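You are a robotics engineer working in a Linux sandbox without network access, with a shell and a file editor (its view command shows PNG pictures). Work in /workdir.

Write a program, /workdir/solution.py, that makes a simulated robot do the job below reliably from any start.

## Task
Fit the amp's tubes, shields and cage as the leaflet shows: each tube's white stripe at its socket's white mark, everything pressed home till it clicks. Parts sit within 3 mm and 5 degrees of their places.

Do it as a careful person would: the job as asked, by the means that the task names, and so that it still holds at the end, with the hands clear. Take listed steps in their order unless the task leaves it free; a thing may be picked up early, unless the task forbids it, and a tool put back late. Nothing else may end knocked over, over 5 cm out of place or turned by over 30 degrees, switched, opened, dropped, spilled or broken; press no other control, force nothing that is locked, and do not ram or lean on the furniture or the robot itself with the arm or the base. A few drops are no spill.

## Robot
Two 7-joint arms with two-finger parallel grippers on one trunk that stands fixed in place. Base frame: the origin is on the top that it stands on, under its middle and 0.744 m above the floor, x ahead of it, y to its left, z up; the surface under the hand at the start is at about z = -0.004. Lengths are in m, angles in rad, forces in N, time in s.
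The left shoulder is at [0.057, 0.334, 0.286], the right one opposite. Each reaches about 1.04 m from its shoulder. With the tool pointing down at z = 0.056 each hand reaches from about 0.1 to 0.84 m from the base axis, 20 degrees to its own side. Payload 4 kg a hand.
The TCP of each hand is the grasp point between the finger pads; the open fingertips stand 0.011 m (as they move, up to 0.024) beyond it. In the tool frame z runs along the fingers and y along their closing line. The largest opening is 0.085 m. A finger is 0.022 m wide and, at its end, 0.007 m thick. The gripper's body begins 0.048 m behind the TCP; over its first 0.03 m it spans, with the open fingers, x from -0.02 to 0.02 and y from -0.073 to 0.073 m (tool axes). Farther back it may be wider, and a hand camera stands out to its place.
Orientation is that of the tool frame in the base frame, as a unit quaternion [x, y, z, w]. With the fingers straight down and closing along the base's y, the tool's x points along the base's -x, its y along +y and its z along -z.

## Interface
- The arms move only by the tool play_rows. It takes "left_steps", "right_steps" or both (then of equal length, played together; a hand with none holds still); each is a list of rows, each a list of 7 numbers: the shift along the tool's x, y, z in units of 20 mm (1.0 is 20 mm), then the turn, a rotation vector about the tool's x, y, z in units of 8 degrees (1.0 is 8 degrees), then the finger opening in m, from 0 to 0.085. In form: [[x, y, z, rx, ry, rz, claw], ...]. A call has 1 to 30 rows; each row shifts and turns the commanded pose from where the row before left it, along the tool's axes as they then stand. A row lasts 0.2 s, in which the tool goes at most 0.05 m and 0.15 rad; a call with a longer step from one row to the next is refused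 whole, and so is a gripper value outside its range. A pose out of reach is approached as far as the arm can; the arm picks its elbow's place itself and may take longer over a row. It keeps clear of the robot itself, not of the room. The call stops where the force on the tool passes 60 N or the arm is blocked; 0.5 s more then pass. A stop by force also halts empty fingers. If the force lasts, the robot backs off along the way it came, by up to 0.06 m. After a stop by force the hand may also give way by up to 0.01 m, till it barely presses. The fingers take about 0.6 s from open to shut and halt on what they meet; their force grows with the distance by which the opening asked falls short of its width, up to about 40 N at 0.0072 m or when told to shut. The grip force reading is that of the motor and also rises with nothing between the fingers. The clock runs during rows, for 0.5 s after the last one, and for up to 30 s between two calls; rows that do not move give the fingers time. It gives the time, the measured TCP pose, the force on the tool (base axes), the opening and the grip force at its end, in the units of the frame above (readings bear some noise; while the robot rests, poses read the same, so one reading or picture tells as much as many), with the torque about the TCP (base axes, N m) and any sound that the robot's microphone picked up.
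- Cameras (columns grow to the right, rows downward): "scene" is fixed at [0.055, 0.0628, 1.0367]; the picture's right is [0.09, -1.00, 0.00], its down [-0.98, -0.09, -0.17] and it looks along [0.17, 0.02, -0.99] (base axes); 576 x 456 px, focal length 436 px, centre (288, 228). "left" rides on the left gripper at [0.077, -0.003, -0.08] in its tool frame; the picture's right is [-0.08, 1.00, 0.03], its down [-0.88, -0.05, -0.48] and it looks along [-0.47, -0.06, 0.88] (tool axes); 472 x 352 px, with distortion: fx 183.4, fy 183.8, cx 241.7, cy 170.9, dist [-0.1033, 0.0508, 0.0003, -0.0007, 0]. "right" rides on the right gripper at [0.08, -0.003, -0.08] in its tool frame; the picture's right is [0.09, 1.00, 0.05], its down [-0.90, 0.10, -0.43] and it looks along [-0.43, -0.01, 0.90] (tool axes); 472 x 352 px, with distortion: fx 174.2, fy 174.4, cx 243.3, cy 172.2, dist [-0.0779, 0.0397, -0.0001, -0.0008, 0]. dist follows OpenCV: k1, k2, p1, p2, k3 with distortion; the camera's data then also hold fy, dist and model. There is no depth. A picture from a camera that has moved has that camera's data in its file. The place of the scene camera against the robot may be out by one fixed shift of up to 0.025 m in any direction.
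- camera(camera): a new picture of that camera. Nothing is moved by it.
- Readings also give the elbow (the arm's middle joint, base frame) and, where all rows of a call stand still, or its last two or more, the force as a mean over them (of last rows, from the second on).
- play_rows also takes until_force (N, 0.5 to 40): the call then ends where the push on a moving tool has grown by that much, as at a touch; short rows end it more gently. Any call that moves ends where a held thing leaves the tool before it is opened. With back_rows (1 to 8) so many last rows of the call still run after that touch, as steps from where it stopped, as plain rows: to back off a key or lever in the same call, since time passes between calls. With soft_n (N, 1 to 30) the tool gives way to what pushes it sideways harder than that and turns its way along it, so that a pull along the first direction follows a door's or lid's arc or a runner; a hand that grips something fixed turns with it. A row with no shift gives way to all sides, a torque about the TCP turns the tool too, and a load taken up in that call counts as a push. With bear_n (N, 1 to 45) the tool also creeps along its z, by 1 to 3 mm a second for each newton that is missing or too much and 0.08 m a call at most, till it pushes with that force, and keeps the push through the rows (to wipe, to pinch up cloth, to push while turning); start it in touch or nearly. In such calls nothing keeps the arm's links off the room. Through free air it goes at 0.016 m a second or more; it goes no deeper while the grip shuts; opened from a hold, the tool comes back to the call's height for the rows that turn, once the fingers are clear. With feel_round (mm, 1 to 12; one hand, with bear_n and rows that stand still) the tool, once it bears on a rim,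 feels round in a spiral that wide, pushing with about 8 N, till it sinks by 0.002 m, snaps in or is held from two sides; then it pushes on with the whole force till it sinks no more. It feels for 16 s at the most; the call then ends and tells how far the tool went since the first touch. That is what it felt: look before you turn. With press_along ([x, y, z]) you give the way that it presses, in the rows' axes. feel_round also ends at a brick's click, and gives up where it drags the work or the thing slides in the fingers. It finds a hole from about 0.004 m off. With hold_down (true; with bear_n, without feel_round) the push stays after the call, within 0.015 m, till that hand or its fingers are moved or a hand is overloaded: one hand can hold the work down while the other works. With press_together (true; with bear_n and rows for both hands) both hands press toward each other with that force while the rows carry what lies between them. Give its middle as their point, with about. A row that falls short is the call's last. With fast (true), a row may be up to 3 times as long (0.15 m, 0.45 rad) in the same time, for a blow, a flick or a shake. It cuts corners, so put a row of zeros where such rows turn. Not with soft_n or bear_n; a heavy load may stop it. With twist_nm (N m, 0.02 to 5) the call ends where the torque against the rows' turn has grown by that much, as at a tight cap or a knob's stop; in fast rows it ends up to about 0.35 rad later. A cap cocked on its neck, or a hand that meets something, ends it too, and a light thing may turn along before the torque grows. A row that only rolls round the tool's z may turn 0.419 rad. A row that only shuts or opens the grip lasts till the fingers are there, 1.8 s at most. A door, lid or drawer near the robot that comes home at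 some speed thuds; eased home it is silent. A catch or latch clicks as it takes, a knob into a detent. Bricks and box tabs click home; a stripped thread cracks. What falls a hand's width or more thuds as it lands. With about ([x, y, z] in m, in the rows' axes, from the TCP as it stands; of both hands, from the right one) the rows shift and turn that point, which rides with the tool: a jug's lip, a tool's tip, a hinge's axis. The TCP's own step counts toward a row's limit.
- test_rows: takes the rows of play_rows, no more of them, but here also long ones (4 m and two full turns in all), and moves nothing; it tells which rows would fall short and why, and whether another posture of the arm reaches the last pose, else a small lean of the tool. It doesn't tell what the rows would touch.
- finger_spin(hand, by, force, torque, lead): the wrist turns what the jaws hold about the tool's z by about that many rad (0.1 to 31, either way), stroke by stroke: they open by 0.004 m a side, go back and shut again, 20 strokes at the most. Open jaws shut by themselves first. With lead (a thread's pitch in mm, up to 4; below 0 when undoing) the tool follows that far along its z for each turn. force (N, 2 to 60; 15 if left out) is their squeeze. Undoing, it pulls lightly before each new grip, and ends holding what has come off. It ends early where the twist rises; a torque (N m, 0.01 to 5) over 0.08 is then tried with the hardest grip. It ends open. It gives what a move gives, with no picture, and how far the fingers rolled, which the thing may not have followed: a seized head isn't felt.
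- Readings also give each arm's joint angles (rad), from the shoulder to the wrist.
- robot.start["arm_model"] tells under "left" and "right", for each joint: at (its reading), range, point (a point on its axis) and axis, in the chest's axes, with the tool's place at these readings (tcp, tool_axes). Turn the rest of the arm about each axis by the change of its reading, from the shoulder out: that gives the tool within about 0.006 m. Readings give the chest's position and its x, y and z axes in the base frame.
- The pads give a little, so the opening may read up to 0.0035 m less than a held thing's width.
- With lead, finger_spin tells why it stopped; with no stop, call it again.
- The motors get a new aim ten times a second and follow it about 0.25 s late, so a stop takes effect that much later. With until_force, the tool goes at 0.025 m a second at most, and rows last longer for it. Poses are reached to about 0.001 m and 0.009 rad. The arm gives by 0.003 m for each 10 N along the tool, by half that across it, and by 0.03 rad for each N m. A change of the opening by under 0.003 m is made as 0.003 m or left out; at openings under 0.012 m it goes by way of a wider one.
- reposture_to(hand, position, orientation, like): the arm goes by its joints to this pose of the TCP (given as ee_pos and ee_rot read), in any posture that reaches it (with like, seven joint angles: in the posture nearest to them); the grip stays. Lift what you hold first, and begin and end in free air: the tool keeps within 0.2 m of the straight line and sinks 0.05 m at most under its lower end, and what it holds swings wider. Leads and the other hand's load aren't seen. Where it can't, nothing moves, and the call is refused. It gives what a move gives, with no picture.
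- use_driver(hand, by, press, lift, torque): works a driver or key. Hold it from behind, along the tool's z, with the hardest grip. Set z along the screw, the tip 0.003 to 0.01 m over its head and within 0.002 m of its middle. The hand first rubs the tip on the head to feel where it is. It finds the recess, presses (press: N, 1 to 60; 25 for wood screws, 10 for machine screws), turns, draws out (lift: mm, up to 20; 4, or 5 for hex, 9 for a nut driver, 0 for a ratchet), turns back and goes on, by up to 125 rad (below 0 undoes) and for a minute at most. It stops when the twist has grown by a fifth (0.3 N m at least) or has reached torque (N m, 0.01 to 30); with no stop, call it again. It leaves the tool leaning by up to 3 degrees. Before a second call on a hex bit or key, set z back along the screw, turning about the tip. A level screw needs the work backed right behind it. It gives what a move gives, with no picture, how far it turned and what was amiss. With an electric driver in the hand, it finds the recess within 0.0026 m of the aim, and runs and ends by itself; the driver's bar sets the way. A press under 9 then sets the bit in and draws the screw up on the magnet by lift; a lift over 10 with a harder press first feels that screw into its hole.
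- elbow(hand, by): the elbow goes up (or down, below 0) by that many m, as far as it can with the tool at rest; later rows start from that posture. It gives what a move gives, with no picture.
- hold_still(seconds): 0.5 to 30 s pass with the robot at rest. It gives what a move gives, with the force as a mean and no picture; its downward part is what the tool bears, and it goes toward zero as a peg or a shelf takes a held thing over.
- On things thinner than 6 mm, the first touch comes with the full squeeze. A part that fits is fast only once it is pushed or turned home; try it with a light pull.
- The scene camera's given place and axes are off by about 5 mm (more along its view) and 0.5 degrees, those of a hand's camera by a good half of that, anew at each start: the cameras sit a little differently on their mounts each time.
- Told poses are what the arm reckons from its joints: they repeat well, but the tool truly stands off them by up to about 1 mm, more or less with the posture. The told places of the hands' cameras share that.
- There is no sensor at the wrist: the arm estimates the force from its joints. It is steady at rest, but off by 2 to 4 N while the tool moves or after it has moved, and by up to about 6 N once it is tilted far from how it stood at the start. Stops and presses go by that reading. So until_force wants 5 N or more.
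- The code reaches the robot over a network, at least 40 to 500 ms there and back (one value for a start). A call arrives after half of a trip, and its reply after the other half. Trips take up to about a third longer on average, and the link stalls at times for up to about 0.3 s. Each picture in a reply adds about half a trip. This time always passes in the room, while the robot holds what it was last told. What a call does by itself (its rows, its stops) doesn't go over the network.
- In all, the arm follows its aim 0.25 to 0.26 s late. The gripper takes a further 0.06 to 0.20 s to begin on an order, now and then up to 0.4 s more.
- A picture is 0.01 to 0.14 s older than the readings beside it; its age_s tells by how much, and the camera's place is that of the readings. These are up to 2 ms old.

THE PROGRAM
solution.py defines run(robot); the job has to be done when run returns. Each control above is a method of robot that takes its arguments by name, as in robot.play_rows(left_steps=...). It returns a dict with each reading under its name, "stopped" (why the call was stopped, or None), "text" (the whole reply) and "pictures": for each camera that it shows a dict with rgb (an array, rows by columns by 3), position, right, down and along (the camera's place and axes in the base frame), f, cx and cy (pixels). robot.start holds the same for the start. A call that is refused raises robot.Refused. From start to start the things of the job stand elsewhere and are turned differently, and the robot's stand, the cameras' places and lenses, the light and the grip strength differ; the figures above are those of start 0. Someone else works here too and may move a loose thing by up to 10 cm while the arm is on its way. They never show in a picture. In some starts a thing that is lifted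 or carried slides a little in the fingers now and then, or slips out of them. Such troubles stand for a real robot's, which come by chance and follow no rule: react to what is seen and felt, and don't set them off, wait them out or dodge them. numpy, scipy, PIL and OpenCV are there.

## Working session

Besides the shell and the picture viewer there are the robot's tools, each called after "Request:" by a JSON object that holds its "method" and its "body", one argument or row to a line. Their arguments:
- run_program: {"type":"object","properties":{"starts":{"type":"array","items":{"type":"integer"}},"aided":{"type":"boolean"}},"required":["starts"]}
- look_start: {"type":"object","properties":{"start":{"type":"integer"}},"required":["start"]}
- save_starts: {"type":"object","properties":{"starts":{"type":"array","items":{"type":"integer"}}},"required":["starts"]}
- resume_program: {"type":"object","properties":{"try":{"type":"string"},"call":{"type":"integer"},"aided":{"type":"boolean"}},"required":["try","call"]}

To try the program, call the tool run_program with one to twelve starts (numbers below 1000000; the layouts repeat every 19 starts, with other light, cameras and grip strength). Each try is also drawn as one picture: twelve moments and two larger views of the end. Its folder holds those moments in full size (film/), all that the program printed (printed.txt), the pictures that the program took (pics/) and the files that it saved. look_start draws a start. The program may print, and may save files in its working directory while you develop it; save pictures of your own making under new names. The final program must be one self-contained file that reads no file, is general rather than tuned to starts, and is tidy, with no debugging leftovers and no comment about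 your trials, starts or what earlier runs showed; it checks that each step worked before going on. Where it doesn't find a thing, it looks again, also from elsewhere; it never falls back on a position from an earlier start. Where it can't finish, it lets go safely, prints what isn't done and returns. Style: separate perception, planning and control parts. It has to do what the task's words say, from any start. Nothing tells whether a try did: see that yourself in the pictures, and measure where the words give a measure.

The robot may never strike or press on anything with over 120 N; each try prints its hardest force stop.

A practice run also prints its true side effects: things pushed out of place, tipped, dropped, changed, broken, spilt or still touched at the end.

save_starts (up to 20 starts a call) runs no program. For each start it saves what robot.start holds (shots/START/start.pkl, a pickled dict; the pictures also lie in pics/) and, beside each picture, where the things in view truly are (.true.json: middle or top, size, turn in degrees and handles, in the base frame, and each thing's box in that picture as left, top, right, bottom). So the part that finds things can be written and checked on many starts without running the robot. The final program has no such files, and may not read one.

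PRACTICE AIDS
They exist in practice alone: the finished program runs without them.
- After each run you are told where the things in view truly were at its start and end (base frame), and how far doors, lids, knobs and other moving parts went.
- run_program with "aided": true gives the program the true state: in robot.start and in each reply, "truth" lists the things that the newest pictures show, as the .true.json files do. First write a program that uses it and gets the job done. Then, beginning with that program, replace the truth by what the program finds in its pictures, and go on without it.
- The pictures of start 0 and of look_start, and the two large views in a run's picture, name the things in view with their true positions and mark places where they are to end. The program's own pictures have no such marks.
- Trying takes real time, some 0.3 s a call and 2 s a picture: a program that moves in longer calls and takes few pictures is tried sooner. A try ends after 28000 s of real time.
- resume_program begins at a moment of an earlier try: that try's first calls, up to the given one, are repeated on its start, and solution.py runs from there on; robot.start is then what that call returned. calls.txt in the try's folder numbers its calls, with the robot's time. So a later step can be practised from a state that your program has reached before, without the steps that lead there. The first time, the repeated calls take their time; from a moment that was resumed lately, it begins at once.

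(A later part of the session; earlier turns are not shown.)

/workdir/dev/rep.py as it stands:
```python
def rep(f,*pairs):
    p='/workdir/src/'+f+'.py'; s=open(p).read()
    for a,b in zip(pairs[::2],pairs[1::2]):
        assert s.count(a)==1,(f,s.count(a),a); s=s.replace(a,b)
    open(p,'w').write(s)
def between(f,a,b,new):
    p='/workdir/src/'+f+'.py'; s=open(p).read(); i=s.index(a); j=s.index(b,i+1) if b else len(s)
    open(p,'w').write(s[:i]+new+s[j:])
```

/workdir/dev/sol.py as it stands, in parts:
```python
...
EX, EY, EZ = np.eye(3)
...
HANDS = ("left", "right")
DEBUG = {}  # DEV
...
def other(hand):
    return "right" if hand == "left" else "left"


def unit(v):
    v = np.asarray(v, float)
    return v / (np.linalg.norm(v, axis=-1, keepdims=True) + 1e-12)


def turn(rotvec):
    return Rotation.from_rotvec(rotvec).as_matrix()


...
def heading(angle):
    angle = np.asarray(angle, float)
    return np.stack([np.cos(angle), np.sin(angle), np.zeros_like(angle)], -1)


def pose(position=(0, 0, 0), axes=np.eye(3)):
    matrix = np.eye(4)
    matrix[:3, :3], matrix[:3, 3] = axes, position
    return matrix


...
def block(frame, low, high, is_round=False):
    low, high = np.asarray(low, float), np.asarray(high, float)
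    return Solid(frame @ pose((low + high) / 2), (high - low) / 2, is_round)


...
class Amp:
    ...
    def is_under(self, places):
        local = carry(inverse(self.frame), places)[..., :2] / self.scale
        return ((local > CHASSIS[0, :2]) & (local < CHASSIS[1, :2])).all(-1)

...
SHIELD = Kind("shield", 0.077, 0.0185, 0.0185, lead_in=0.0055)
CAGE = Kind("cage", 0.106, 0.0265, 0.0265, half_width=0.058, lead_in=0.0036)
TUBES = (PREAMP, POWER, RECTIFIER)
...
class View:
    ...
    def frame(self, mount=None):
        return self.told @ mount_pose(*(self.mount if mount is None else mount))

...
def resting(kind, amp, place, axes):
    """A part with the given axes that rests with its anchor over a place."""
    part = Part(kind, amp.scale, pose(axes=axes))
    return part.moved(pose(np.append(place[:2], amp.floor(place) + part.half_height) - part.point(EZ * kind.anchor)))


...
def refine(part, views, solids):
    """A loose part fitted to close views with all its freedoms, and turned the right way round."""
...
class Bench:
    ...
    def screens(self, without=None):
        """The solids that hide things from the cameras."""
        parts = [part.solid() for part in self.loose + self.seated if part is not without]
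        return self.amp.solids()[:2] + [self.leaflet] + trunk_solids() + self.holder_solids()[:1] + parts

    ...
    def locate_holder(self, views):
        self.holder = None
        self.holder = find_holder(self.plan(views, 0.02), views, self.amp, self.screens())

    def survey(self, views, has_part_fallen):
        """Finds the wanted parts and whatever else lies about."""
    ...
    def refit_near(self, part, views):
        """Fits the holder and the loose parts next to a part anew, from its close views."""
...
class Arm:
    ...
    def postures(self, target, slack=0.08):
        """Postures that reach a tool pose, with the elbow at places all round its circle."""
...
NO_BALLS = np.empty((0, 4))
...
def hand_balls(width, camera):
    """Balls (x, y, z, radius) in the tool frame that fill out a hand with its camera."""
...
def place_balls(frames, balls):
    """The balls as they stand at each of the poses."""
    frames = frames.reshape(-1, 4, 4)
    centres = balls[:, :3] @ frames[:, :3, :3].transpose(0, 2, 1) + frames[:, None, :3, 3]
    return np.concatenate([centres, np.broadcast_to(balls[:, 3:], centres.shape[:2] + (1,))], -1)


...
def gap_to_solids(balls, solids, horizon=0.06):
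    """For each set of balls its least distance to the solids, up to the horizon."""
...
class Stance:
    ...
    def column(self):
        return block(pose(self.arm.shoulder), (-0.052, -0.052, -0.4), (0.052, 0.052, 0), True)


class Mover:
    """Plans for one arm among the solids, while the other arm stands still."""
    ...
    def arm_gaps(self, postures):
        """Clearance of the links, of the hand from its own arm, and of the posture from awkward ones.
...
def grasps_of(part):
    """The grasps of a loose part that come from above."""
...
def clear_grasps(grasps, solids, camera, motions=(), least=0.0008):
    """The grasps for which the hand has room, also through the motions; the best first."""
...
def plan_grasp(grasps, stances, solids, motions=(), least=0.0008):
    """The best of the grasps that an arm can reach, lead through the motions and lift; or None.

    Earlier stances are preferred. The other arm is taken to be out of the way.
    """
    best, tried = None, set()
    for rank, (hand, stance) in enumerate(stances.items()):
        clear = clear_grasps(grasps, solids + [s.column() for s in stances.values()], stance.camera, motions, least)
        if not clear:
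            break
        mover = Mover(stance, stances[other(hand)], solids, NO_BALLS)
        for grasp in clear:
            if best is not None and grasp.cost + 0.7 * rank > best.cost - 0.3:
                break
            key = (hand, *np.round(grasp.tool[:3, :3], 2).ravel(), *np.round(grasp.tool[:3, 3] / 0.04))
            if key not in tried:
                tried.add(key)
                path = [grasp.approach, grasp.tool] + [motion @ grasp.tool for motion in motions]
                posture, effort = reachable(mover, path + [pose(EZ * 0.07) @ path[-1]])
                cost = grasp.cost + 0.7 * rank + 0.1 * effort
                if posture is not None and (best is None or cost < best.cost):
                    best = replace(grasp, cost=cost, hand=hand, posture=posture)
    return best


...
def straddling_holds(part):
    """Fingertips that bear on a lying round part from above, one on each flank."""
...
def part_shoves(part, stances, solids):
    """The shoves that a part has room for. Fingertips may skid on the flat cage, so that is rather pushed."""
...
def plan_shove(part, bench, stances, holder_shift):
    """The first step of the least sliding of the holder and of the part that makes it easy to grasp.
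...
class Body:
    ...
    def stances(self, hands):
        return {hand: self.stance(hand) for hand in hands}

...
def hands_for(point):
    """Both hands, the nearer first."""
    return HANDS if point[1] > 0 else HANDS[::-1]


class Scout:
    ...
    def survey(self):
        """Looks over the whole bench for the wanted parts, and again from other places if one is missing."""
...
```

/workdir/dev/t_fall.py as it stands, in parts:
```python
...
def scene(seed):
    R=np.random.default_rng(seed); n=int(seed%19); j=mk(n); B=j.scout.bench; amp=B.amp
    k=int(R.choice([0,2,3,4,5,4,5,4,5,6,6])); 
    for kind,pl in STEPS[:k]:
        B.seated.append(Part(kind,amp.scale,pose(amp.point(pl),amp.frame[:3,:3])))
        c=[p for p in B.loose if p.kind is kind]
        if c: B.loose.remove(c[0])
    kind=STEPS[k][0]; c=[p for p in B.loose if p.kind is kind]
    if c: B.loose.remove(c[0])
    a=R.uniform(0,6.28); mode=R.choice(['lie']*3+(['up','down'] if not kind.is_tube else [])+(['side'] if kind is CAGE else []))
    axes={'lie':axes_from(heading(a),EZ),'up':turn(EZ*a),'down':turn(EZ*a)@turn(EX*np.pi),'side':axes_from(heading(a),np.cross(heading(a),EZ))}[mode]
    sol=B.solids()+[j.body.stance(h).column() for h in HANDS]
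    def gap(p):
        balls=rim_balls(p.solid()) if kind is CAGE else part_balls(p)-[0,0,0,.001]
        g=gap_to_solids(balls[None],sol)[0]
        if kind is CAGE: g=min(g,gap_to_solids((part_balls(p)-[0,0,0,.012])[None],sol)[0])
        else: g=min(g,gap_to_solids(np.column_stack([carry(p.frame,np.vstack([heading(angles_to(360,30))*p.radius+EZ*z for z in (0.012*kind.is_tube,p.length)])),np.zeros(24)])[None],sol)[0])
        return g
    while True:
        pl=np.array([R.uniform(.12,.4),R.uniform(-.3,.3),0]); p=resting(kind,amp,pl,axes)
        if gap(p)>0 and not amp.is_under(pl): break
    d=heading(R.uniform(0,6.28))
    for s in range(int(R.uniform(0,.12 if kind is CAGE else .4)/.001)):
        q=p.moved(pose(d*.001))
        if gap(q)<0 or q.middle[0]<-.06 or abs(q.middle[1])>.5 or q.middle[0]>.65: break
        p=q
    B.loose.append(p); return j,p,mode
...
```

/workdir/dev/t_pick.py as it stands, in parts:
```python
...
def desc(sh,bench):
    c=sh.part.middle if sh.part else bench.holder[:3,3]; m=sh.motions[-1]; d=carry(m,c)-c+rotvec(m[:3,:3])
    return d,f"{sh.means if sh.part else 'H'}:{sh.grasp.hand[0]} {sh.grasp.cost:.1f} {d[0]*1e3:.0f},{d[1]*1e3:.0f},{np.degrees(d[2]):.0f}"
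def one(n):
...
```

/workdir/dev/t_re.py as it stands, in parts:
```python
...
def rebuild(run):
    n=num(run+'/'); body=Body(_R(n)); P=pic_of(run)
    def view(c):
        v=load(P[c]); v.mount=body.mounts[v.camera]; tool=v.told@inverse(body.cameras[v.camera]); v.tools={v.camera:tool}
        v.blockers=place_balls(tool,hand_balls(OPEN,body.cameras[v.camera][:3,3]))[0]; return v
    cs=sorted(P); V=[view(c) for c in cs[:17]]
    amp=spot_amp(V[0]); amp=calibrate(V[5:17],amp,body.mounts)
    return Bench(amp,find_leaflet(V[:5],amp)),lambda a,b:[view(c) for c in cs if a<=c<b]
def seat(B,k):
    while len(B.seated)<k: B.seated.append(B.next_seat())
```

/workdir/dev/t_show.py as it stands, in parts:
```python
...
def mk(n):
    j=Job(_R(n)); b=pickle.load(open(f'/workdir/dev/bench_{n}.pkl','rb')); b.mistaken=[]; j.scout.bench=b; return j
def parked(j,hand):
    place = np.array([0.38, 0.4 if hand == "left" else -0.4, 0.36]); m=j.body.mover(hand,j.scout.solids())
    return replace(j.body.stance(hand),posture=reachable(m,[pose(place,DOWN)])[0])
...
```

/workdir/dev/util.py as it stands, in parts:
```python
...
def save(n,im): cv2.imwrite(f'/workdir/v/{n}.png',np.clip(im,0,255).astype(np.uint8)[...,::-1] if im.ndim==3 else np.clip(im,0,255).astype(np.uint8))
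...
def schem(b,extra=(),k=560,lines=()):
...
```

View /workdir/runs/044_start113/film.png

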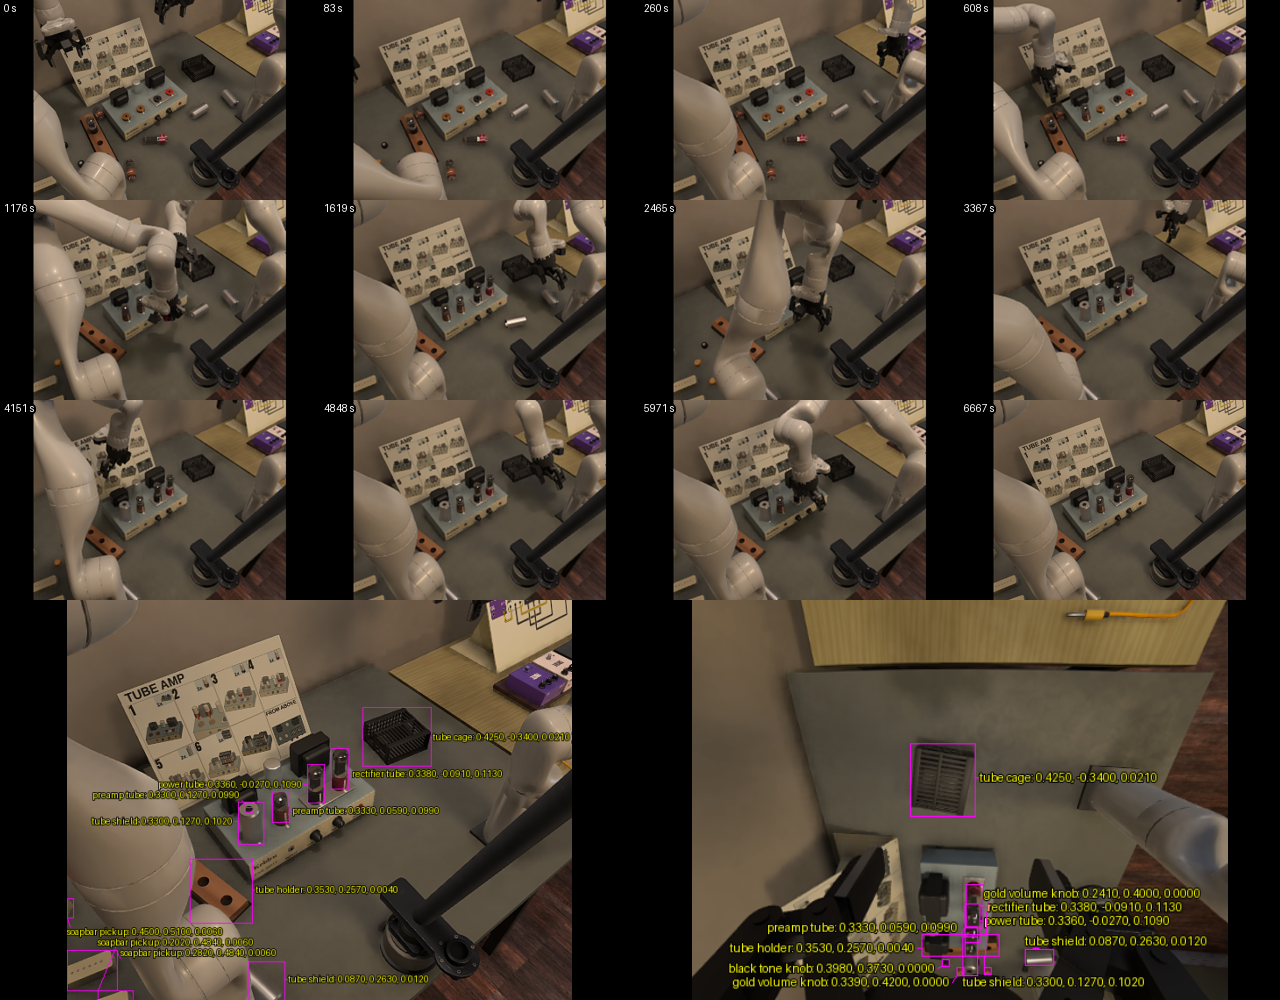

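```bash
cd /workdir; cat src/n_world.py; cat dev/t_re.py dev/seq.py dev/pics.py
```

```text
# ======================================================================================
# Planning: room to move
# ======================================================================================

NO_BALLS = np.empty((0, 4))
MAST = pose((-0.005, 0, 0.12), turn(EY * -0.245))
MAST_ZONE = block(MAST, (-0.11, -0.11, 0.2), (0.11, 0.11, 0.9), True)


def trunk_solids():
    """The mast between the robot's arms, and the plates that they stand on."""
    return [block(pose(), (-0.06, -0.056, -0.02), (0.052, 0.056, 0.1), True),
            *(block(pose((0.057, y, 0)), (-0.05, -0.05, -0.02), (0.05, 0.05, 0.017)) for y in (-0.334, 0.334)),
            block(pose(), (-0.12, -0.032, 0.09), (0.078, 0.032, 0.135)),
            block(MAST, (-0.028, -0.028, 0), (0.028, 0.028, 0.9), True)]


def unknown_room():
    """What to keep clear of before anything has been seen."""
    return trunk_solids() + [block(pose(), (-1, -2, -1), (2, 2, 0.15)), block(pose(), (0.45, -2, -1), (2, 2, 0.29)),
                             block(pose(), (0.64, -2, -1), (2, 2, 2))]


def room(bench, headroom):
    """The bench top with headroom over it, the wall behind the leaflet, and the unseen sides."""
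    page = bench.leaflet
    foot = pose(carry(page.frame, page.half * [-1, 0, -1]), axes_from(EZ, page.frame[:3, 0]))
    return [block(pose(), (-1, -2, -1), (2, 2, bench.amp.bench + headroom)), block(foot, (0.21, -2, -1), (2, 2, 2)),
            block(pose(), (0.4, 0.53, -1), (2, 2, 0.29)), block(pose(), (-1, 0.56, -1), (2, 2, 0.08)),
            block(pose(), (-1, -2, -1), (2, -0.58, 0.15))]


def fingertip(width):
    """How far the fingertips stand beyond the TCP at an opening."""
    return np.sqrt(0.0575 ** 2 - (width / 2 - 0.0057) ** 2) - 0.033


def hand_balls(width, camera):
    """Balls (x, y, z, radius) in the tool frame that fill out a hand with its camera."""
    tip, half = fingertip(width), width / 2
    swing = 0.695 - np.arcsin((half - 0.0057) / 0.0575)
    crank = np.array([0.0306 + 0.0317 * np.cos(swing - 0.12), -0.0835 + 0.0317 * np.sin(swing - 0.12)])
    side = [(x, half + radius - 0.0005, tip - back, radius) for back, radius in ((0.0035, 0.0042), (0.01, 0.0052))
            for x in (radius - 0.0117, 0, 0.0117 - radius)]
    side += [(x, half + 0.007, tip - 0.019, 0.007) for x in (-0.005, 0.005)]
    side += [(x, half + 0.009, tip - 0.031, 0.009) for x in (-0.004, 0.004)]
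    side += [(0, half + 0.017, tip - 0.043, 0.011)]
    for y, z in np.linspace([half + 0.0075, tip - 0.0445], [0.0132, -0.0775], 4)[:3]:
        side += [(x, y, z, 0.0075) for x in (-0.013, 0.013)]
    for y, z in np.linspace([half + 0.0255, tip - 0.051], crank, 3):
        side += [(x, y, z, 0.01) for x in (-0.006, 0.006)]
    side += [(x, 0.021, -0.086, 0.023) for x in (-0.009, 0.009)]
    side += [(0.052, 0.028, -0.158, 0.024), (-0.04, 0.008, -0.1, 0.022)]
    side = np.array(side)
    middle = [(0, 0, -0.115, 0.043), (0, 0, -0.155, 0.046), (0.052, 0, -0.158, 0.024),
              (*(camera + [0.006, 0, -0.014]), 0.026)]
    return np.vstack([side, side * [1, -1, 1, 1], middle])


def place_balls(frames, balls):
    """The balls as they stand at each of the poses."""
    frames = frames.reshape(-1, 4, 4)
    centres = balls[:, :3] @ frames[:, :3, :3].transpose(0, 2, 1) + frames[:, None, :3, 3]
    return np.concatenate([centres, np.broadcast_to(balls[:, 3:], centres.shape[:2] + (1,))], -1)


def link_balls(points):
    """Balls along the upper arm, the forearm and the wrist, from the joints' points."""
    balls = []
    for start, end, shares, radius in ((1, 3, np.linspace(0, 1, 8), 0.062),
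                                       (3, 5, np.linspace(0.17, 1, 6), 0.054),
                                       (5, 6, (0.33, 0.66), 0.046)):
        for share in shares:
            centre = points[:, start] + share * (points[:, end] - points[:, start])
            balls.append(np.column_stack([centre, np.full(len(centre), radius)]))
    return np.stack(balls, 1)


def gap_to_solids(balls, solids, horizon=0.06):
    """For each set of balls its least distance to the solids, up to the horizon."""
    gaps = np.full(len(balls), horizon)
    low, high = balls[..., :3].min(0), balls[..., :3].max(0)
    spread = np.linalg.norm(high - low, axis=1) / 2 + balls[0, :, 3]
    for solid in solids:
        near = solid.distance((low + high) / 2) - spread < horizon
        if near.any():
            gaps = np.minimum(gaps, (solid.distance(balls[:, near, :3]) - balls[:, near, 3]).min(1))
    return gaps


def gap_to_balls(balls, others):
    """For each set of balls its least distance to other balls."""
    squares = ((balls[..., :3] ** 2).sum(-1)[..., None] + (others[..., :3] ** 2).sum(-1)[..., None, :]
               - 2 * balls[..., :3] @ np.swapaxes(others[..., :3], -1, -2))
    return (np.sqrt(np.maximum(squares, 0)) - balls[..., 3:] - others[..., None, :, 3]).min((1, 2))


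def in_plain_sight(target, offsets, solids):
    """Those camera offsets from which no solid hides any of a part at the target."""
    shares = np.linspace(0.25, 1, 10)
    cones = np.array([np.column_stack([target + np.outer(shares, offset), 0.05 * (1 - shares)]) for offset in offsets])
    return np.array(offsets)[gap_to_solids(cones, solids) > 0]


@dataclass
class Stance:
    """How an arm stands: its posture, its opening and the balls of its load in the tool frame.

    The trail holds the postures by which it came, the latest first.
    """
    arm: Arm
    camera: np.ndarray
    posture: np.ndarray
    width: float
    load: np.ndarray = field(default_factory=NO_BALLS.copy)
    trail: tuple = ()
    attempt: int = 0

    def hand(self):
        return np.vstack([hand_balls(self.width, self.camera[:3, 3]), self.load])

    def balls(self):
        points, _, tools = self.arm.forward(self.posture)
        return np.vstack([link_balls(points)[0], place_balls(tools, self.hand())[0]])

    def sweep_to(self, tool):
        """The balls of the arm on a short way to a tool pose."""
        postures = np.linspace(self.posture, self.arm.settle(self.posture, tool)[0][0], 4)
        return np.vstack([replace(self, posture=posture).balls() for posture in postures])

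    def column(self):
        return block(pose(self.arm.shoulder), (-0.052, -0.052, -0.4), (0.052, 0.052, 0), True)


class Mover:
    """Plans for one arm among the solids, while the other arm stands still."""

    MARGIN = 0.015
    WEIGHTS = np.array([1.0, 1.2, 0.8, 1.0, 0.6, 0.6, 0.25])

    def __init__(self, stance, partner, solids, partner_balls=None):
        self.stance, self.arm, self.solids = stance, stance.arm, solids
        self.columns = [stance.column(), partner.column(), MAST_ZONE]
        self.hand = stance.hand()
        self.others = partner.balls() if partner_balls is None else partner_balls

    def arm_gaps(self, postures):
        """Clearance of the links, of the hand from its own arm, and of the posture from awkward ones.

        Awkward are singular postures, and those in which the fingers point upward.
        """
        points, _, tools = self.arm.forward(postures)
        links, hand = link_balls(points), place_balls(tools, self.hand)
        gaps = [gap_to_solids(links[:, 1:], self.solids), gap_to_solids(links[:, 8:], self.columns),
                gap_to_solids(hand, self.columns), gap_to_balls(hand, links[:, :7]),
                self.arm.leverage(postures), 0.25 * (0.11 - tools[:, 2, 2])]
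        if len(self.others):
            gaps.append(gap_to_balls(links, self.others))
        return np.min(gaps, axis=0)

    def hand_gaps(self, tools):
        hand = place_balls(tools, self.hand)
        gaps = gap_to_solids(hand, self.solids + self.columns)
        return np.minimum(gaps, gap_to_balls(hand, self.others)) if len(self.others) else gaps

    def gaps(self, postures):
        return np.minimum(self.arm_gaps(postures), self.hand_gaps(self.arm.forward(postures)[2]))

    def effort(self, postures):
        """Joint travel from the present posture, with a surcharge on awkward postures."""
        travel = np.linalg.norm((postures - self.stance.posture) * self.WEIGHTS, axis=1)
        twisted = np.maximum(np.abs(postures[:, [0, 2, 4]]) - [1.6, 2.0, 1.9], 0).sum(1)
        cramped = np.maximum(0.25 - self.arm.slack(postures), 0)
        return travel + 1.5 * twisted + 4 * cramped + 0.5 * np.maximum(np.abs(postures[:, 1]) - 1.1, 0)

    def options(self, tool, margin=MARGIN):
        """Clear postures for a tool pose and their efforts, the best first."""
        postures = self.arm.postures(tool)
        if not len(postures):
            return postures, np.empty(0)
        gaps = self.arm_gaps(postures)
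        efforts = self.effort(postures) + 20 * np.maximum(0.045 - gaps, 0)
        order = [i for i in np.argsort(efforts) if gaps[i] > margin]
        return postures[order], efforts[order]

    def follow(self, posture, tools, margin=0.008):
        """The posture after straight moves through the tool poses; None if the arm can't follow."""
        trail = []
        for tool in tools:
            for step in interpolate(self.arm.forward(posture)[2][0], tool, 0.03, 0.3):
                (posture,), (reached,) = self.arm.settle(posture, step, 3)
                if not reached or self.arm.slack(posture) < 0.05:
                    return None
                trail.append(posture)
        return posture if self.arm_gaps(np.array(trail)).min() > margin else None

    def _between(self, a, b):
        return np.linspace(a, b, int(np.abs((b - a) * self.WEIGHTS).sum() / 0.05) + 3)

    def route(self, goal):
        """Postures that lead to the goal by straight joint moves; None if none are found."""
        start = self.stance.posture
        ends = np.array([start, goal])
        end_gaps = self.gaps(ends) - 0.001

        def is_clear(a, b):
            postures = self._between(a, b)
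            away = np.linalg.norm((postures[:, None] - ends) * self.WEIGHTS, axis=-1)
            needed = np.minimum(0.022, (end_gaps + 0.03 * away).min(1))
            return all((self.gaps(postures[i::3]) > needed[i::3]).all() for i in range(3))

        path = [start, goal] if is_clear(start, goal) else self._search(goal, is_clear)
        if path is None:
            return None
        path = self._shorten(path, is_clear)
        return [posture for a, b in zip(path, path[1:]) for posture in self._legs(a, b)]

    def _search(self, goal, is_clear):
        """Grows a tree of clear moves from each end until the two meet; in need also from the way back."""
        way_back, random = [self.stance.posture, *self.stance.trail], np.random.default_rng(self.stance.attempt)
        trees = [[way_back[:1]], [[goal]]]
        for attempt in range(500):
            if attempt == 60:
                clear = list(takewhile(lambda leg: is_clear(*leg), zip(way_back, way_back[1:])))
                trees[0] += [way_back[:count + 2] for count in range(len(clear))]
            grown, facing = trees[attempt % 2], trees[1 - attempt % 2]
            branch = grown[random.integers(len(grown)) if attempt > 12 else 0]
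            if attempt < 6 or attempt % 3 == 0:
                shift = random.normal(0, 0.01 * min(attempt, 7), 3) + EZ * (0.06 + 0.04 * (attempt // 2 % 3))
                tool = pose(shift) @ self.arm.forward(branch[-1])[2][0]
                new = self.arm.settle(branch[-1], tool)[0][0]
            else:
                pull = random.uniform(0, 0.7, 7) * (facing[0][0] - branch[-1])
                new = branch[-1] + pull + random.normal(0, 0.25, 7)
            new = np.clip(new, self.arm.low + 0.1, self.arm.high - 0.1)
            if new[3] < 0.4 or min(abs(new[1]), abs(new[5])) < 0.15 or not is_clear(branch[-1], new):
                continue
            grown.append(branch + [new])
            for twig in sorted(facing, key=lambda b: np.linalg.norm((b[-1] - new) * self.WEIGHTS))[:3]:
                if is_clear(new, twig[-1]):
                    path = grown[-1] + twig[::-1]
                    return path[::-1] if attempt % 2 else path
        return None

    @staticmethod
    def _shorten(path, is_clear):
        kept = [0]
        while kept[-1] < len(path) - 1:
            here = kept[-1]
            kept.append(next(i for i in range(len(path) - 1, here, -1)
                             if i == here + 1 or is_clear(path[here], path[i])))
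        return [path[i] for i in kept]

    def _legs(self, a, b):
        """Splits a joint move until the tool keeps near the straight line on each leg."""
        trace = self.arm.forward(np.linspace(a, b, 13))[2][:, :3, 3]
        bulge = np.linalg.norm(trace - np.linspace(trace[0], trace[-1], 13), axis=1).max()
        if bulge < 0.12 and trace[:, 2].min() > min(trace[0, 2], trace[-1, 2]) - 0.03:
            return [b]
        return self._legs(a, (a + b) / 2) + self._legs((a + b) / 2, b)

    def way_out(self):
        """The short shift of the tool that gains the most room."""
        shifts = 0.04 * unit(grid((-1, 0, 1), (-1, 0, 1), (0.5, 2)))
        tool = self.arm.forward(self.stance.posture)[2][0]
        postures, reached = self.arm.settle(np.tile(self.stance.posture, (len(shifts), 1)),
                                            np.array([pose(shift) @ tool for shift in shifts]))
        return shifts[np.argmax(self.gaps(postures) + reached + 0.1 * shifts[:, 2])]

    def viewpoints(self, target, offsets, rolls):
        """Tool poses and postures that put the camera at one of the offsets from the target.

        Earlier offsets are preferred. The target shows in the half that the fingers leave free.
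        """
        sight = self.stance.camera @ pose(axes=turn(EX * 0.2))
        found = []
        for rank, offset in enumerate(offsets):
            eye = pose(target + offset, axes_from(-np.asarray(offset), EY))
            tools = np.array([eye @ spin(roll) @ inverse(sight) for roll in np.radians(rolls)])
            for tool in tools[self.hand_gaps(tools) > self.MARGIN]:
                postures, efforts = self.options(tool)
                if len(postures):
                    found.append((efforts[0] + 0.6 * rank, tool, postures[0]))
            if len(found) > 2 and min(f[0] for f in found) < 0.6 * rank + 1.6:
                break
        return [(tool, posture) for _, tool, posture in sorted(found, key=lambda f: f[0])]
exec(open('/workdir/dev/util.py').read())
def rebuild(run):
    n=num(run+'/'); body=Body(_R(n)); P=pic_of(run)
    def view(c):
        v=load(P[c]); v.mount=body.mounts[v.camera]; tool=v.told@inverse(body.cameras[v.camera]); v.tools={v.camera:tool}
        v.blockers=place_balls(tool,hand_balls(OPEN,body.cameras[v.camera][:3,3]))[0]; return v
    cs=sorted(P); V=[view(c) for c in cs[:17]]
    amp=spot_amp(V[0]); amp=calibrate(V[5:17],amp,body.mounts)
    return Bench(amp,find_leaflet(V[:5],amp)),lambda a,b:[view(c) for c in cs if a<=c<b]
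def seat(B,k):
    while len(B.seated)<k: B.seated.append(B.next_seat())
import sys,itertools
L=[l.split() for l in open(f'/workdir/runs/{sys.argv[1]}/calls.txt')]
a,b=(int(sys.argv[2]),int(sys.argv[3])) if len(sys.argv)>2 else (0,10**9)
L=[l for l in L if a<=int(l[0])<=b]
s=''
for l in L:
    if int(l[0])%20==0: s+=f' [{l[0]}:{float(l[1]):.0f}]'
    s+={'reposture_to':'r','camera':'C','play_rows':'p'}[l[3]]
print(s)
import sys
exec(open('/workdir/dev/util.py').read())
w=int(sys.argv[1]); ims=[]
for spec in sys.argv[2:]:
    run,a,b=spec.split(':'); P=pic_of(run)
    ims+=[label(cv2.resize(cv2.imread(f)[:,:,::-1],(w,w*352//472),interpolation=cv2.INTER_AREA)*1.4,f'{run[-2:]} c{c} {f[-9]}') for c,f in P.items() if int(a)<=c<=int(b)]
save('a',tile(ims,1900//w)); print(len(ims))
```

Request:
{"method": "save_starts", "body": {
  "starts": [113,114,108,107,110]
}}

```text
shots/113: start.pkl, pics/000_scene.true.json, pics/000_right.true.json, pics/000_left.true.json
shots/114: start.pkl, pics/000_scene.true.json, pics/000_right.true.json, pics/000_left.true.json
shots/108: start.pkl, pics/000_scene.true.json, pics/000_right.true.json, pics/000_left.true.json
shots/107: start.pkl, pics/000_scene.true.json, pics/000_right.true.json, pics/000_left.true.json
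shots/110: start.pkl, pics/000_scene.true.json, pics/000_right.true.json, pics/000_left.true.json
```

```bash
cd /workdir && python3 dev/seq.py 044_start113 1050 1500; cat dev/t_show.py | head -20; grep -n "def solids" -A14 src/f_bench.py
```

```text
rCrrCrrCrr [1060:2516]CrCrCrrrCrrCrrCrrCrr [1080:2565]rCrrCrCrCrrCrrCrCrCr [1100:2621]rCrrCrrrrrCrCprrrprC [1120:2666]rCrrCrrCrrrCrCrrCrrC [1140:2698]rrCrrCrrCrCrrrCrCrrC [1160:2740]rCrrrCrCrrrCrCrCrCrC [1180:2771]rCrrCrrCrrrCrrrpprrC [1200:2852]rrCrrCrrCrrrCrrCrCrC [1220:2898]rrCrrCrCrCrrrCrrCrrr [1240:2932]CrrCrrrCrCrCrCrCrCrC [1260:2965]rCrrCrCrrrCrrrpprrCr [1280:3042]rCrrCrCrrCrCrrCrrCrC [1300:3075]rCrCrCrrrCrrCrrCrrCr [1320:3121]rrCrCrrrCrCrrCrrCrCr [1340:3158]CrrCrrCrrrrCrCrrrrrr [1360:3230]rrCprrrrrprCrCrrCrrC [1380:3272]rrCrCrrrCrCrrCrrCrCr [1400:3311]CrrrCrCrrCrCrrCrCrrC [1420:3351]rrCrCrCrCrCrrrCrCrrr [1440:3422]rrrCrrCprrrprrCrrCrr [1460:3480]CrrCrrrCrCrrrCrrCrCr [1480:3521]CrrCrCrrrCrrCrrCrrCr [1500:3580]r
exec(open('/workdir/dev/util.py').read())
import time
from multiprocessing import Pool
np.set_printoptions(precision=2)
def mk(n):
    j=Job(_R(n)); b=pickle.load(open(f'/workdir/dev/bench_{n}.pkl','rb')); b.mistaken=[]; j.scout.bench=b; return j
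def parked(j,hand):
    place = np.array([0.38, 0.4 if hand == "left" else -0.4, 0.36]); m=j.body.mover(hand,j.scout.solids())
    return replace(j.body.stance(hand),posture=reachable(m,[pose(place,DOWN)])[0])
def one(n):
    j=mk(n); B=j.scout.bench; amp=B.amp; P={h:parked(j,h) for h in HANDS}; out=[]
    for kind in (PREAMP,RECTIFIER,CAGE):
        p=Part(kind,amp.scale,pose()); g=next(top_grasps(p,[0])); held=p.moved(inverse(g.tool))
        if kind is CAGE: B.seated=[Part(k,amp.scale,pose(amp.point(pl),amp.frame[:3,:3])) for k,pl in STEPS[:-1]]; B.loose=[]
        for h in HANDS:
            H=replace(P[h],width=g.width,load=part_balls(held)); t=time.time()
            sh=next(plan_showings(held,H,P[other(h)],j.scout.solids(),amp.bench),None)
            if not sh: out.append(f'{n} {kind.name} {h} NONE'); continue
            (tool,q),(vt,vq)=sh
            out.append(' '.join(map(str,(n,kind.name[:3],h[0],held.moved(tool).frame[:3,3],tool[:3,2],vt[:3,2],'%.3f %.3f %.1fs'%(H.arm.leverage(q)[0],P[other(h)].arm.leverage(vq)[0],time.time()-t)))))
179:    def solids(self, without=None):
180-        parts = [part.solid() for part in self.loose + self.seated if part is not without]
181-        return self.amp.solids() + [self.leaflet] + trunk_solids() + self.holder_solids() + parts + self.clutter
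182-
183-    def in_holder(self, part):
184-        return self.holder is not None and part.is_standing and self.holder_solids()[0].distance(part.frame[:3, 3]) < 0
185-
186-    def move_holder(self, matrix):
187-        for part in filter(self.in_holder, self.loose):
188-            part.frame = matrix @ part.frame
189-        self.holder = matrix @ self.holder
190-
191-    def with_holder_moved(self, matrix):
192-        bench = replace(self, loose=[copy(part) for part in self.loose])
193-        bench.move_holder(matrix)
```

```bash
cd /workdir && cat > dev/x113.py <<'E'
exec(open('/workdir/dev/t_re.py').read())
B,V=rebuild('044_start113'); seat(B,5)
v=V(1119,1178); B.locate_holder(v); B.survey(v,True)
print([(p.kind.name,round(p.score,2),p.middle) for p in B.loose])
p=[p for p in B.loose if p.kind is SHIELD][0]; f=refine(p,V(1178,1192),B.screens(p)); p.frame=f.frame; B.refit_near(p,V(1178,1192))
print(f.score,f.middle,f.axis,B.amp.scale, f.radius,f.length)
for c in B.clutter: print(c.frame[:3,3],c.half,c.is_round)
pickle.dump(B,open('/workdir/dev/bench_113.pkl','wb'))
save('b',schem(B))
E
python3 dev/x113.py; python3 dev/pics.py 472 044_start113:1178:1192
```

```text
[('cage', np.float64(0.55), array([ 0.4241, -0.3411,  0.0209])), ('shield', np.float64(0.46), array([0.0871, 0.2633, 0.0123]))]
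0.430090245333483 [0.088  0.2637 0.0094] [-0.9731 -0.2254 -0.0483] 1.0737838332797252 0.019865000915674915 0.08268135516253884
[-0.02    0.307   0.0009] [0.013  0.013  0.0085] True
[0.07   0.001  0.0009] [0.013  0.013  0.0085] True
[0.2046 0.4886 0.0084] [0.0522 0.0223 0.016 ] False
[0.24   0.4    0.0084] [0.019 0.019 0.016] False
[0.2843 0.4904 0.0084] [0.0536 0.0245 0.016 ] False
[0.287  0.351  0.0009] [0.013  0.013  0.0085] True
[0.339  0.419  0.0084] [0.0194 0.0194 0.016 ] False
[ 0.367  -0.53    0.0084] [0.026 0.011 0.016] False
[0.398  0.373  0.0009] [0.013  0.013  0.0085] True
[0.4306 0.4951 0.0084] [0.0229 0.0265 0.016 ] False
[0.531  0.203  0.0084] [0.026 0.012 0.016] False
[ 0.539  -0.16    0.0009] [0.013  0.013  0.0085] True
[ 0.54   -0.007   0.0009] [0.013  0.013  0.0085] True
[0.706  0.236  0.0009] [0.013  0.013  0.0085] True
5
```

View /workdir/v/a.png

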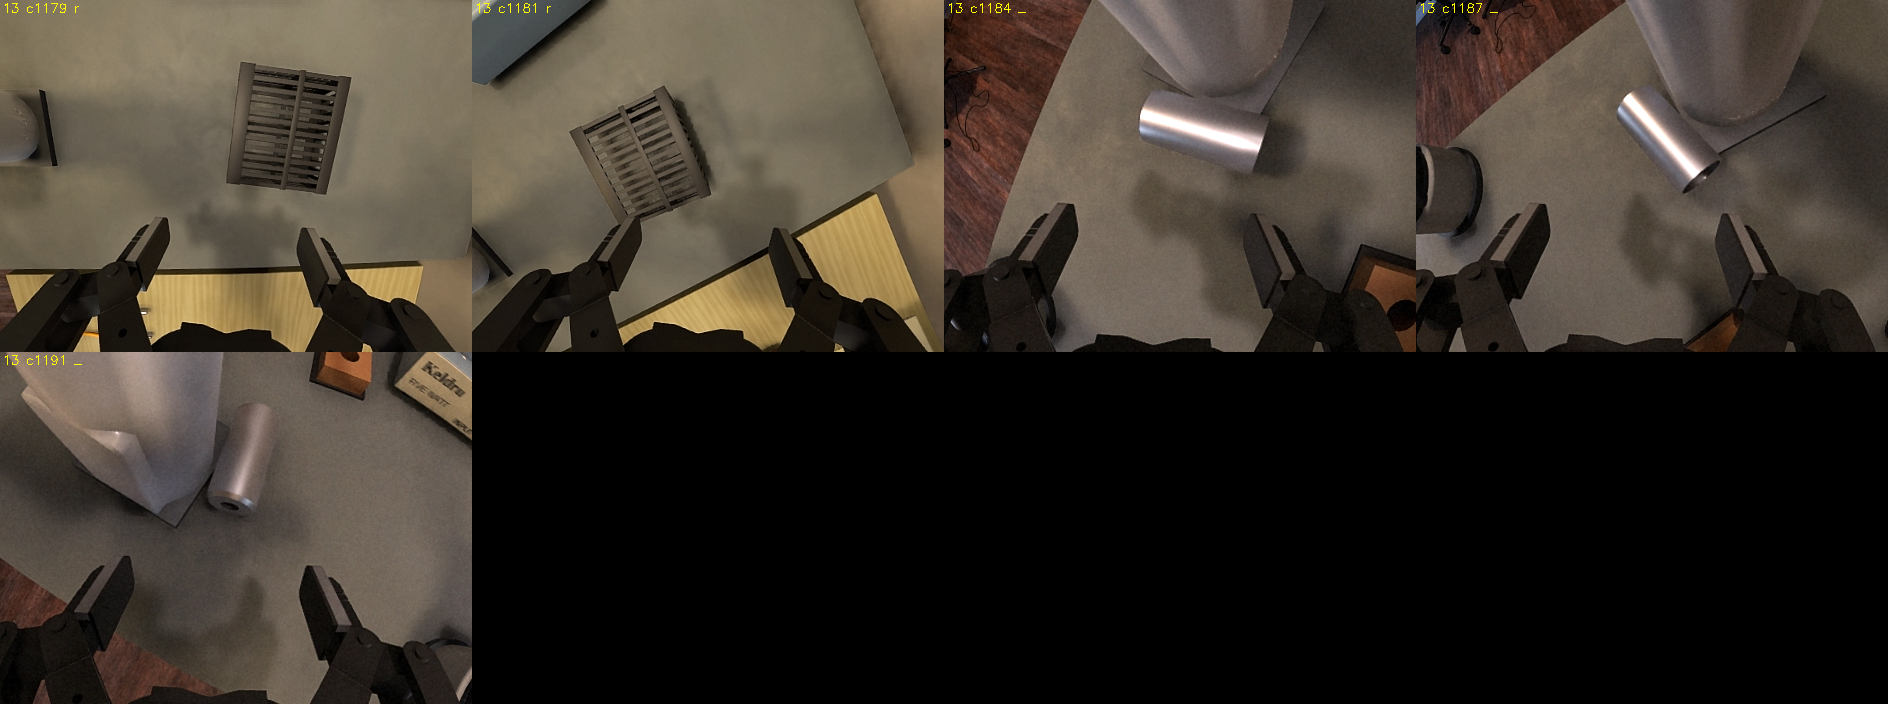

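```bash
cd /workdir && cat > dev/x113b.py <<'E'
exec(open('/workdir/dev/t_pick.py').read().split('def one(n)')[0])
j=mk(113); sc=j.scout; B=sc.bench; P={h:parked(j,h) for h in HANDS}
for p in B.loose+B.seated: p.kind=[k for k in TUBES+(SHIELD,CAGE) if k.name==p.kind.name][0]
part=[p for p in B.loose if p.kind is SHIELD][0]; st={h:P[h] for h in hands_for(part.middle)}
solids=sc.solids(part,0); cam=P['left'].camera; cols=[s.column() for s in st.values()]
for flip in (0,1):
  if flip: part.frame=part.frame@pose(EZ*part.length,turn(EX*np.pi))
  print('axis',part.axis,'grasp',plan_grasp(grasps_of(part),st,solids), 'clear',len(clear_grasps(grasps_of(part),solids+cols,cam)))
  H=list(straddling_holds(part)); c=clear_grasps(H,solids+cols,cam); print('holds',len(c),[round(g.cost,1) for g in c[:8]])
  for h in HANDS:
    m=Mover(P[h],P[other(h)],solids,NO_BALLS); ok=[]
    for g in c[:150:3]:
        q=m.arm.postures(g.approach)
        ok.append((len(q),round(1000*m.arm_gaps(q).max()) if len(q) else None,round(1000*gap_to_solids(place_balls(g.tool,m.hand),m.columns)[0]),round(1000*gap_to_solids(place_balls(g.tool,hand_balls(g.opening,cam[:3,3])),m.columns)[0])))
    print(h,ok[:25])
  g=plan_grasp(H,st,solids); print('hold',g and (g.hand,g.cost))
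  S=list(part_shoves(part,st,solids)); print(len(S))
  t=time.time(); sh=plan_shove(part,B,st,np.zeros(3)); print(sh and [desc(s,B)[1] for s in DEBUG['shoves'][0]],sh and DEBUG['shoves'][1],time.time()-t)
E
python3 dev/x113b.py
```

```text
axis [-0.97 -0.23 -0.05] grasp None clear 0
holds 129 [np.float64(1.7), np.float64(1.8), np.float64(1.8), np.float64(2.0), np.float64(2.0), np.float64(2.0), np.float64(2.0), np.float64(2.0)]
left [(18, 22, -11, 4), (27, 35, -3, 14), (25, 22, -9, 8), (18, 15, -17, 3), (34, 22, -13, 4), (27, 37, 1, 17), (26, 28, -3, 13), (29, -1, -5, 12), (25, 38, -2, 14), (32, 32, -16, 3), (0, None, -15, 2), (23, 43, 1, 17), (29, 35, -5, 14), (27, 48, -2, 13), (29, -56, -3, 15), (27, 43, 1, 17), (27, 34, -5, 12), (23, 45, 0, 15), (28, 38, -9, 10), (28, 20, -15, 3), (29, -61, -5, 12), (24, 48, -2, 15), (25, 39, -4, 13), (32, 40, -9, 3), (24, 57, 5, 19)]
right [(25, 22, -11, 4), (26, 35, -3, 14), (31, 22, -9, 8), (21, 15, -17, 3), (28, 22, -13, 4), (26, 37, 1, 17), (31, 28, -3, 13), (26, -1, -5, 12), (31, 38, -2, 14), (0, None, -16, 3), (35, 8, -15, 2), (29, 43, 1, 17), (29, 35, -5, 14), (23, 48, -2, 13), (27, -56, -3, 15), (21, 43, 1, 17), (27, 34, -5, 12), (24, 45, 0, 15), (25, 38, -9, 10), (20, 20, -15, 3), (25, -61, -5, 12), (25, 48, -2, 15), (27, 39, -4, 13), (0, None, -9, 3), (25, 57, 5, 19)]
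hold None
0
None None 1.749342679977417
axis [0.97 0.23 0.05] grasp None clear 0
holds 128 [np.float64(1.8), np.float64(1.8), np.float64(2.0), np.float64(2.0), np.float64(2.0), np.float64(2.0), np.float64(2.0), np.float64(2.0)]
left [(29, 21, -6, 12), (29, 8, -5, 12), (28, 34, -3, 13), (32, 41, -8, 7), (29, -2, -5, 12), (26, 28, -4, 13), (27, 37, 0, 17), (31, 26, -11, 7), (23, 38, -2, 14), (29, 37, -11, 8), (24, 36, -5, 12), (25, 42, 1, 17), (32, 31, -16, 2), (29, 47, -3, 13), (25, 34, -5, 12), (26, 47, 5, 20), (29, -56, -3, 15), (27, 44, -1, 15), (29, -58, -4, 14), (25, 39, -5, 13), (24, 47, -3, 14), (29, -61, -5, 12), (28, 19, -16, 3), (28, 56, 4, 19), (25, 52, 9, 23)]
right [(28, 21, -6, 12), (26, 8, -5, 12), (28, 34, -3, 13), (0, None, -8, 7), (26, -2, -5, 12), (31, 28, -4, 13), (26, 37, 0, 17), (29, 26, -11, 7), (28, 38, -2, 14), (23, 37, -11, 8), (27, 36, -5, 12), (31, 42, 1, 17), (0, None, -16, 2), (23, 47, -3, 13), (25, 34, -5, 12), (31, 47, 5, 20), (25, -57, -3, 15), (27, 44, -1, 15), (25, -58, -4, 14), (27, 39, -5, 13), (25, 47, -3, 14), (25, -61, -5, 12), (20, 19, -16, 3), (25, 56, 4, 19), (23, 52, 9, 23)]
hold None
0
None None 1.8656270503997803
```

```bash
cd /workdir && python3 - <<'E'
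exec(open('dev/rep.py').read())
rep('p_grasp','''    best, tried = None, set()
    for rank, (hand, stance) in enumerate(stances.items()):
        clear = clear_grasps(grasps, solids + [s.column() for s in stances.values()], stance.camera, motions, least)
        if not clear:
            break
        mover = Mover(stance, stances[other(hand)], solids, NO_BALLS)
''','''    best, tried, columns = None, set(), [stance.column(0.008) for stance in stances.values()]
    for rank, (hand, stance) in enumerate(stances.items()):
        clear = clear_grasps(grasps, solids + columns, stance.camera, motions, least)
        if not clear:
            break
''','''                tried.add(key)
''','''                tried.add(key)
                mover = Mover(replace(stance, width=grasp.opening), stances[other(hand)], solids, NO_BALLS)
''')
rep('n_world','''    def column(self):
        return block(pose(self.arm.shoulder), (-0.052, -0.052, -0.4), (0.052, 0.052, 0), True)''','''    def column(self, margin=0.0):
        radius = 0.052 + margin
        return block(pose(self.arm.shoulder), (-radius, -radius, -0.4), (radius, radius, 0), True)''')
E
python3 dev/x113b.py | grep -v "^left\|^right"
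python3 - <<'E'
s=open('/workdir/dev/t_fall.py').read()
s=s.replace("    d=heading(R.uniform(0,6.28))\n    for s in range(int(R.uniform(0,.12 if kind is CAGE else .4)/.001)):","    T=np.array([(0.057,.334,0),(0.057,-.334,0),(0,0,0)][R.integers(3)])+R.normal(0,.04,3); d=unit((T-p.middle)*[1,1,0])\n    for s in range(600):")
s=s.replace("[0,2,3,4,5,4,5,4,5,6,6]","[0,2,3,4,5,4,5,4,5]").replace("['lie']*3","['lie']*30")
open('/workdir/dev/t_fall2.py','w').write(s)
E
(time python3 dev/t_fall2.py 0 200) > /tmp/fall2.txt 2>&1; grep -c . /tmp/fall2.txt; grep -E "FAIL|noshove|real|Error" /tmp/fall2.txt
```

```text
axis [-0.97 -0.23 -0.05] grasp None clear 0
holds 129 [np.float64(1.7), np.float64(1.8), np.float64(1.8), np.float64(2.0), np.float64(2.0), np.float64(2.0), np.float64(2.0), np.float64(2.0)]
hold ('left', np.float64(2.2433789285637493))
83
['press:l 2.2 30,-5,0'] 5 0.2942829132080078
axis [0.97 0.23 0.05] grasp None clear 0
holds 128 [np.float64(1.8), np.float64(1.8), np.float64(2.0), np.float64(2.0), np.float64(2.0), np.float64(2.0), np.float64(2.0), np.float64(2.0)]
hold ('left', np.float64(2.3079579338969096))
83
['press:l 2.6 29,-41,-30'] 25 0.5534741878509521
203
real	2m45.507s
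```

```bash
cd /workdir && python3 - <<'E'
s=open('/workdir/dev/t_fall2.py').read()
s=s.replace("a=R.uniform(0,6.28);","a=R.integers(4)*np.pi/2+R.normal(0,.15);")
i=s.index("    while True:\n        pl="); k=s.index("    for s in range(600)")
s=s[:i]+'''    for _ in range(1000):
        T=np.array([(0.057,.334,0),(0.057,-.334,0),(0,0,0)][R.integers(3)])+R.normal(0,.04,3); d=np.cross(EZ,heading(a))*R.choice([-1,1])
        pl=(T-.13*d)*[1,1,0]; p=resting(kind,amp,pl,axes)
        if gap(p)>0 and not amp.is_under(pl) and pl[0]>0.01: break
'''+s[k:]
s=s.replace("range(600)","range(130)")
open('/workdir/dev/t_fall3.py','w').write(s)
E
(time python3 dev/t_fall3.py 0 300) > /tmp/fall3.txt 2>&1; grep -c . /tmp/fall3.txt; grep -E "FAIL|noshove|real|Error" /tmp/fall3.txt; head -30 /tmp/fall3.txt
```

```text
Still running in the background as job /tmp/bash_jobs.1000/cd1a0f6ef07d (pid 21093).
```

```bash
cd /workdir && python3 dev/seq.py 044_start114 | fold -w 3000; grep -n -i "refus" runs/044_start114/calls.txt | head -5; head -3 runs/044_start114/calls.txt; cat runs/044_start114/printed.txt | head -20
```

```text
rrrrrCrCrCrrCrCrCrr [20:65]CrCrrCrrCrrCrrrrrrCr [40:115]rCrCrrCrCrCrrCrCrCrC [60:179]rCrCrCrCrrCrCrCrCrrr [80:224]CrCrCrCrCrCrCrCrrCrC [100:273]rCrCrrCrCrCrCrrCrrCr [120:376]rCrprrCpppppprrrrrCr [140:435]rrCCrrCCppppppprrrpr [160:477]rCpCpCpCpCpCpCpCpCpC [180:500]rrrrCrrrCCppCppppppp [200:556]pppprprprCrCrCrrCrrC [220:610]rrCrCprrCpppppprrrrC [240:665]rrCCrCCppppppprprrCp [260:713]CpCpCrCpCpCrCpCpCrpr [280:753]rrCrrCCrCCppppppprpr [300:818]rCrrrCCrCCppppppprpr [320:870]rCpCpCpCrCpCpCrCpCpC [340:901]rrrrCrrCCppCpppppppp [360:963]pppprprprrCrCrCrrppp [380:1015]prCrCrCrrrCrCrCrCrrC [400:1081]rCrCrCrrCrCrCrCrrCrC [420:1125]rCrCrCrCrCrCrrCrCrCr [440:1164]CrrCrCrrrCrrCrrCrrCr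 [460:1248]rCprCpppppprrrCrCCrC [480:1295]CppppppprprrCpCpCrCp [500:1333]CrCpCrCpCrCrrrCrrCCp [520:1396]pCpppppppppppprrprpr [540:1437]CrCrCprppprrrCrrCrCr [560:1498]CrCrCrCrrCrCrCrCrrCr [580:1542]CrCrCrrCrCrCrCrrCrCr [600:1588]CrCrrCrCrCrCrrCrCrrr [620:1639]CrCrrCrCrCprrCpppppp [640:1705]rrrCpCpCpCpCrCpCpCpC [660:1741]rCrrrrrCrCCppCpppppp [680:1797]pppppprprprCrCrCrrrC [700:1848]rrrCrCrCprCpppppprrr [720:1901]rrCrrCCrrCCppppppprp [740:1936]rrrrrCpCpCpCpCpCpCrr [760:1976]rrCrCCppCpppppppppCp [780:2011]pppppppppppppprprrpr [800:2047]CrrCrCrrCrrCrCrCrprr [820:2115]CpppppprrCrrrCCrCCpp [840:2151]ppppprprrrrrCpCpCpCp [860:2196]CpCpCrrrrrCrrCCppCpp [880:2244]pppppppppppCpppppppp [900:2270]pppppppprprprCrCrCrr [920:2324]CrCrCrCprCpppprCrCrC [940:2386]rrCprCpppprCrCrCrrCr [960:2441]prrrrrrpprCrCrrCrrCr [980:2499]rCrCrCrCrrCrrCrCrCrr [1000:2536]CrCrrCrrrCrrCrCrCrCr [1020:2581]rCrrCrCrCrCrrCrrCrrC [1040:2636]rprrrrrrpprCrCrrCrrC [1060:2687]rrCrCrCrCrrCrCrCrCrr [1080:2730]CrCrrCrCrrCrCrCrCrCr [1100:2766]CrCrCrCrCrCrCrprrrrr [1120:2828]rrpprCrCrrCrCrrCrCrC [1140:2872]rCrrCrCrCrCrrCrCrrCr [1160:2914]rCrrCrCrCrCrrCrCrCrC [1180:2970]rCrCrCrrCrprrrrrrppr [1200:3024]CrCrrCrrCrrCrCrCrCrr [1220:3069]CrCrCrCrrCrCrrrCrCrr [1240:3107]CrCrCrCrrCrCrCrCrCrC [1260:3159]rCrCrprrrrrrrpprCrCr [1280:3217]rCrrCrrCrCrCrCrrCrCr [1300:3253]CrCrrCrrCrrCrCrrCrCr [1320:3297]CrCrrCrCrCrCrCrCrCrr [1340:3353]CprCpppprCrCrCrrCrpr [1360:3412]rCpppppprrrrrrCrrCCr [1380:3463]CCppppppprrprrCpCpCp [1400:3504]CpCrCpCrrrrrCrrCCppC [1420:3555]pppppppppppppppppppp [1440:3581]pppprprprCrCrCprp
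1 3.9 s reposture_to
2 5.5 s reposture_to
3 8.7 s reposture_to
Setback: the stripe of the preamp tube is not seen at its mark.
Setback: the power tube is not seen on its seat.
Setback: the left arm refused a move: it found no way there; nothing moved.
Setback: the left arm refused a move: it found no way there; nothing moved.
Setback: the left arm refused a move: it found no way there; nothing moved.
Setback: the left arm refused a move: it found no way there; nothing moved.
Setback: the left arm refused a move: it found no way there; nothing moved.
All parts have clicked home.
```

```bash
cd /workdir && grep -c . /tmp/fall3.txt; grep -E "FAIL|noshove|real|Error" /tmp/fall3.txt; python3 dev/pics.py 315 044_start114:918:985 044_start114:1335:1365
```

```text
23
6 shi up [ 0.04 -0.26] none noshove FAIL 0s
30
```

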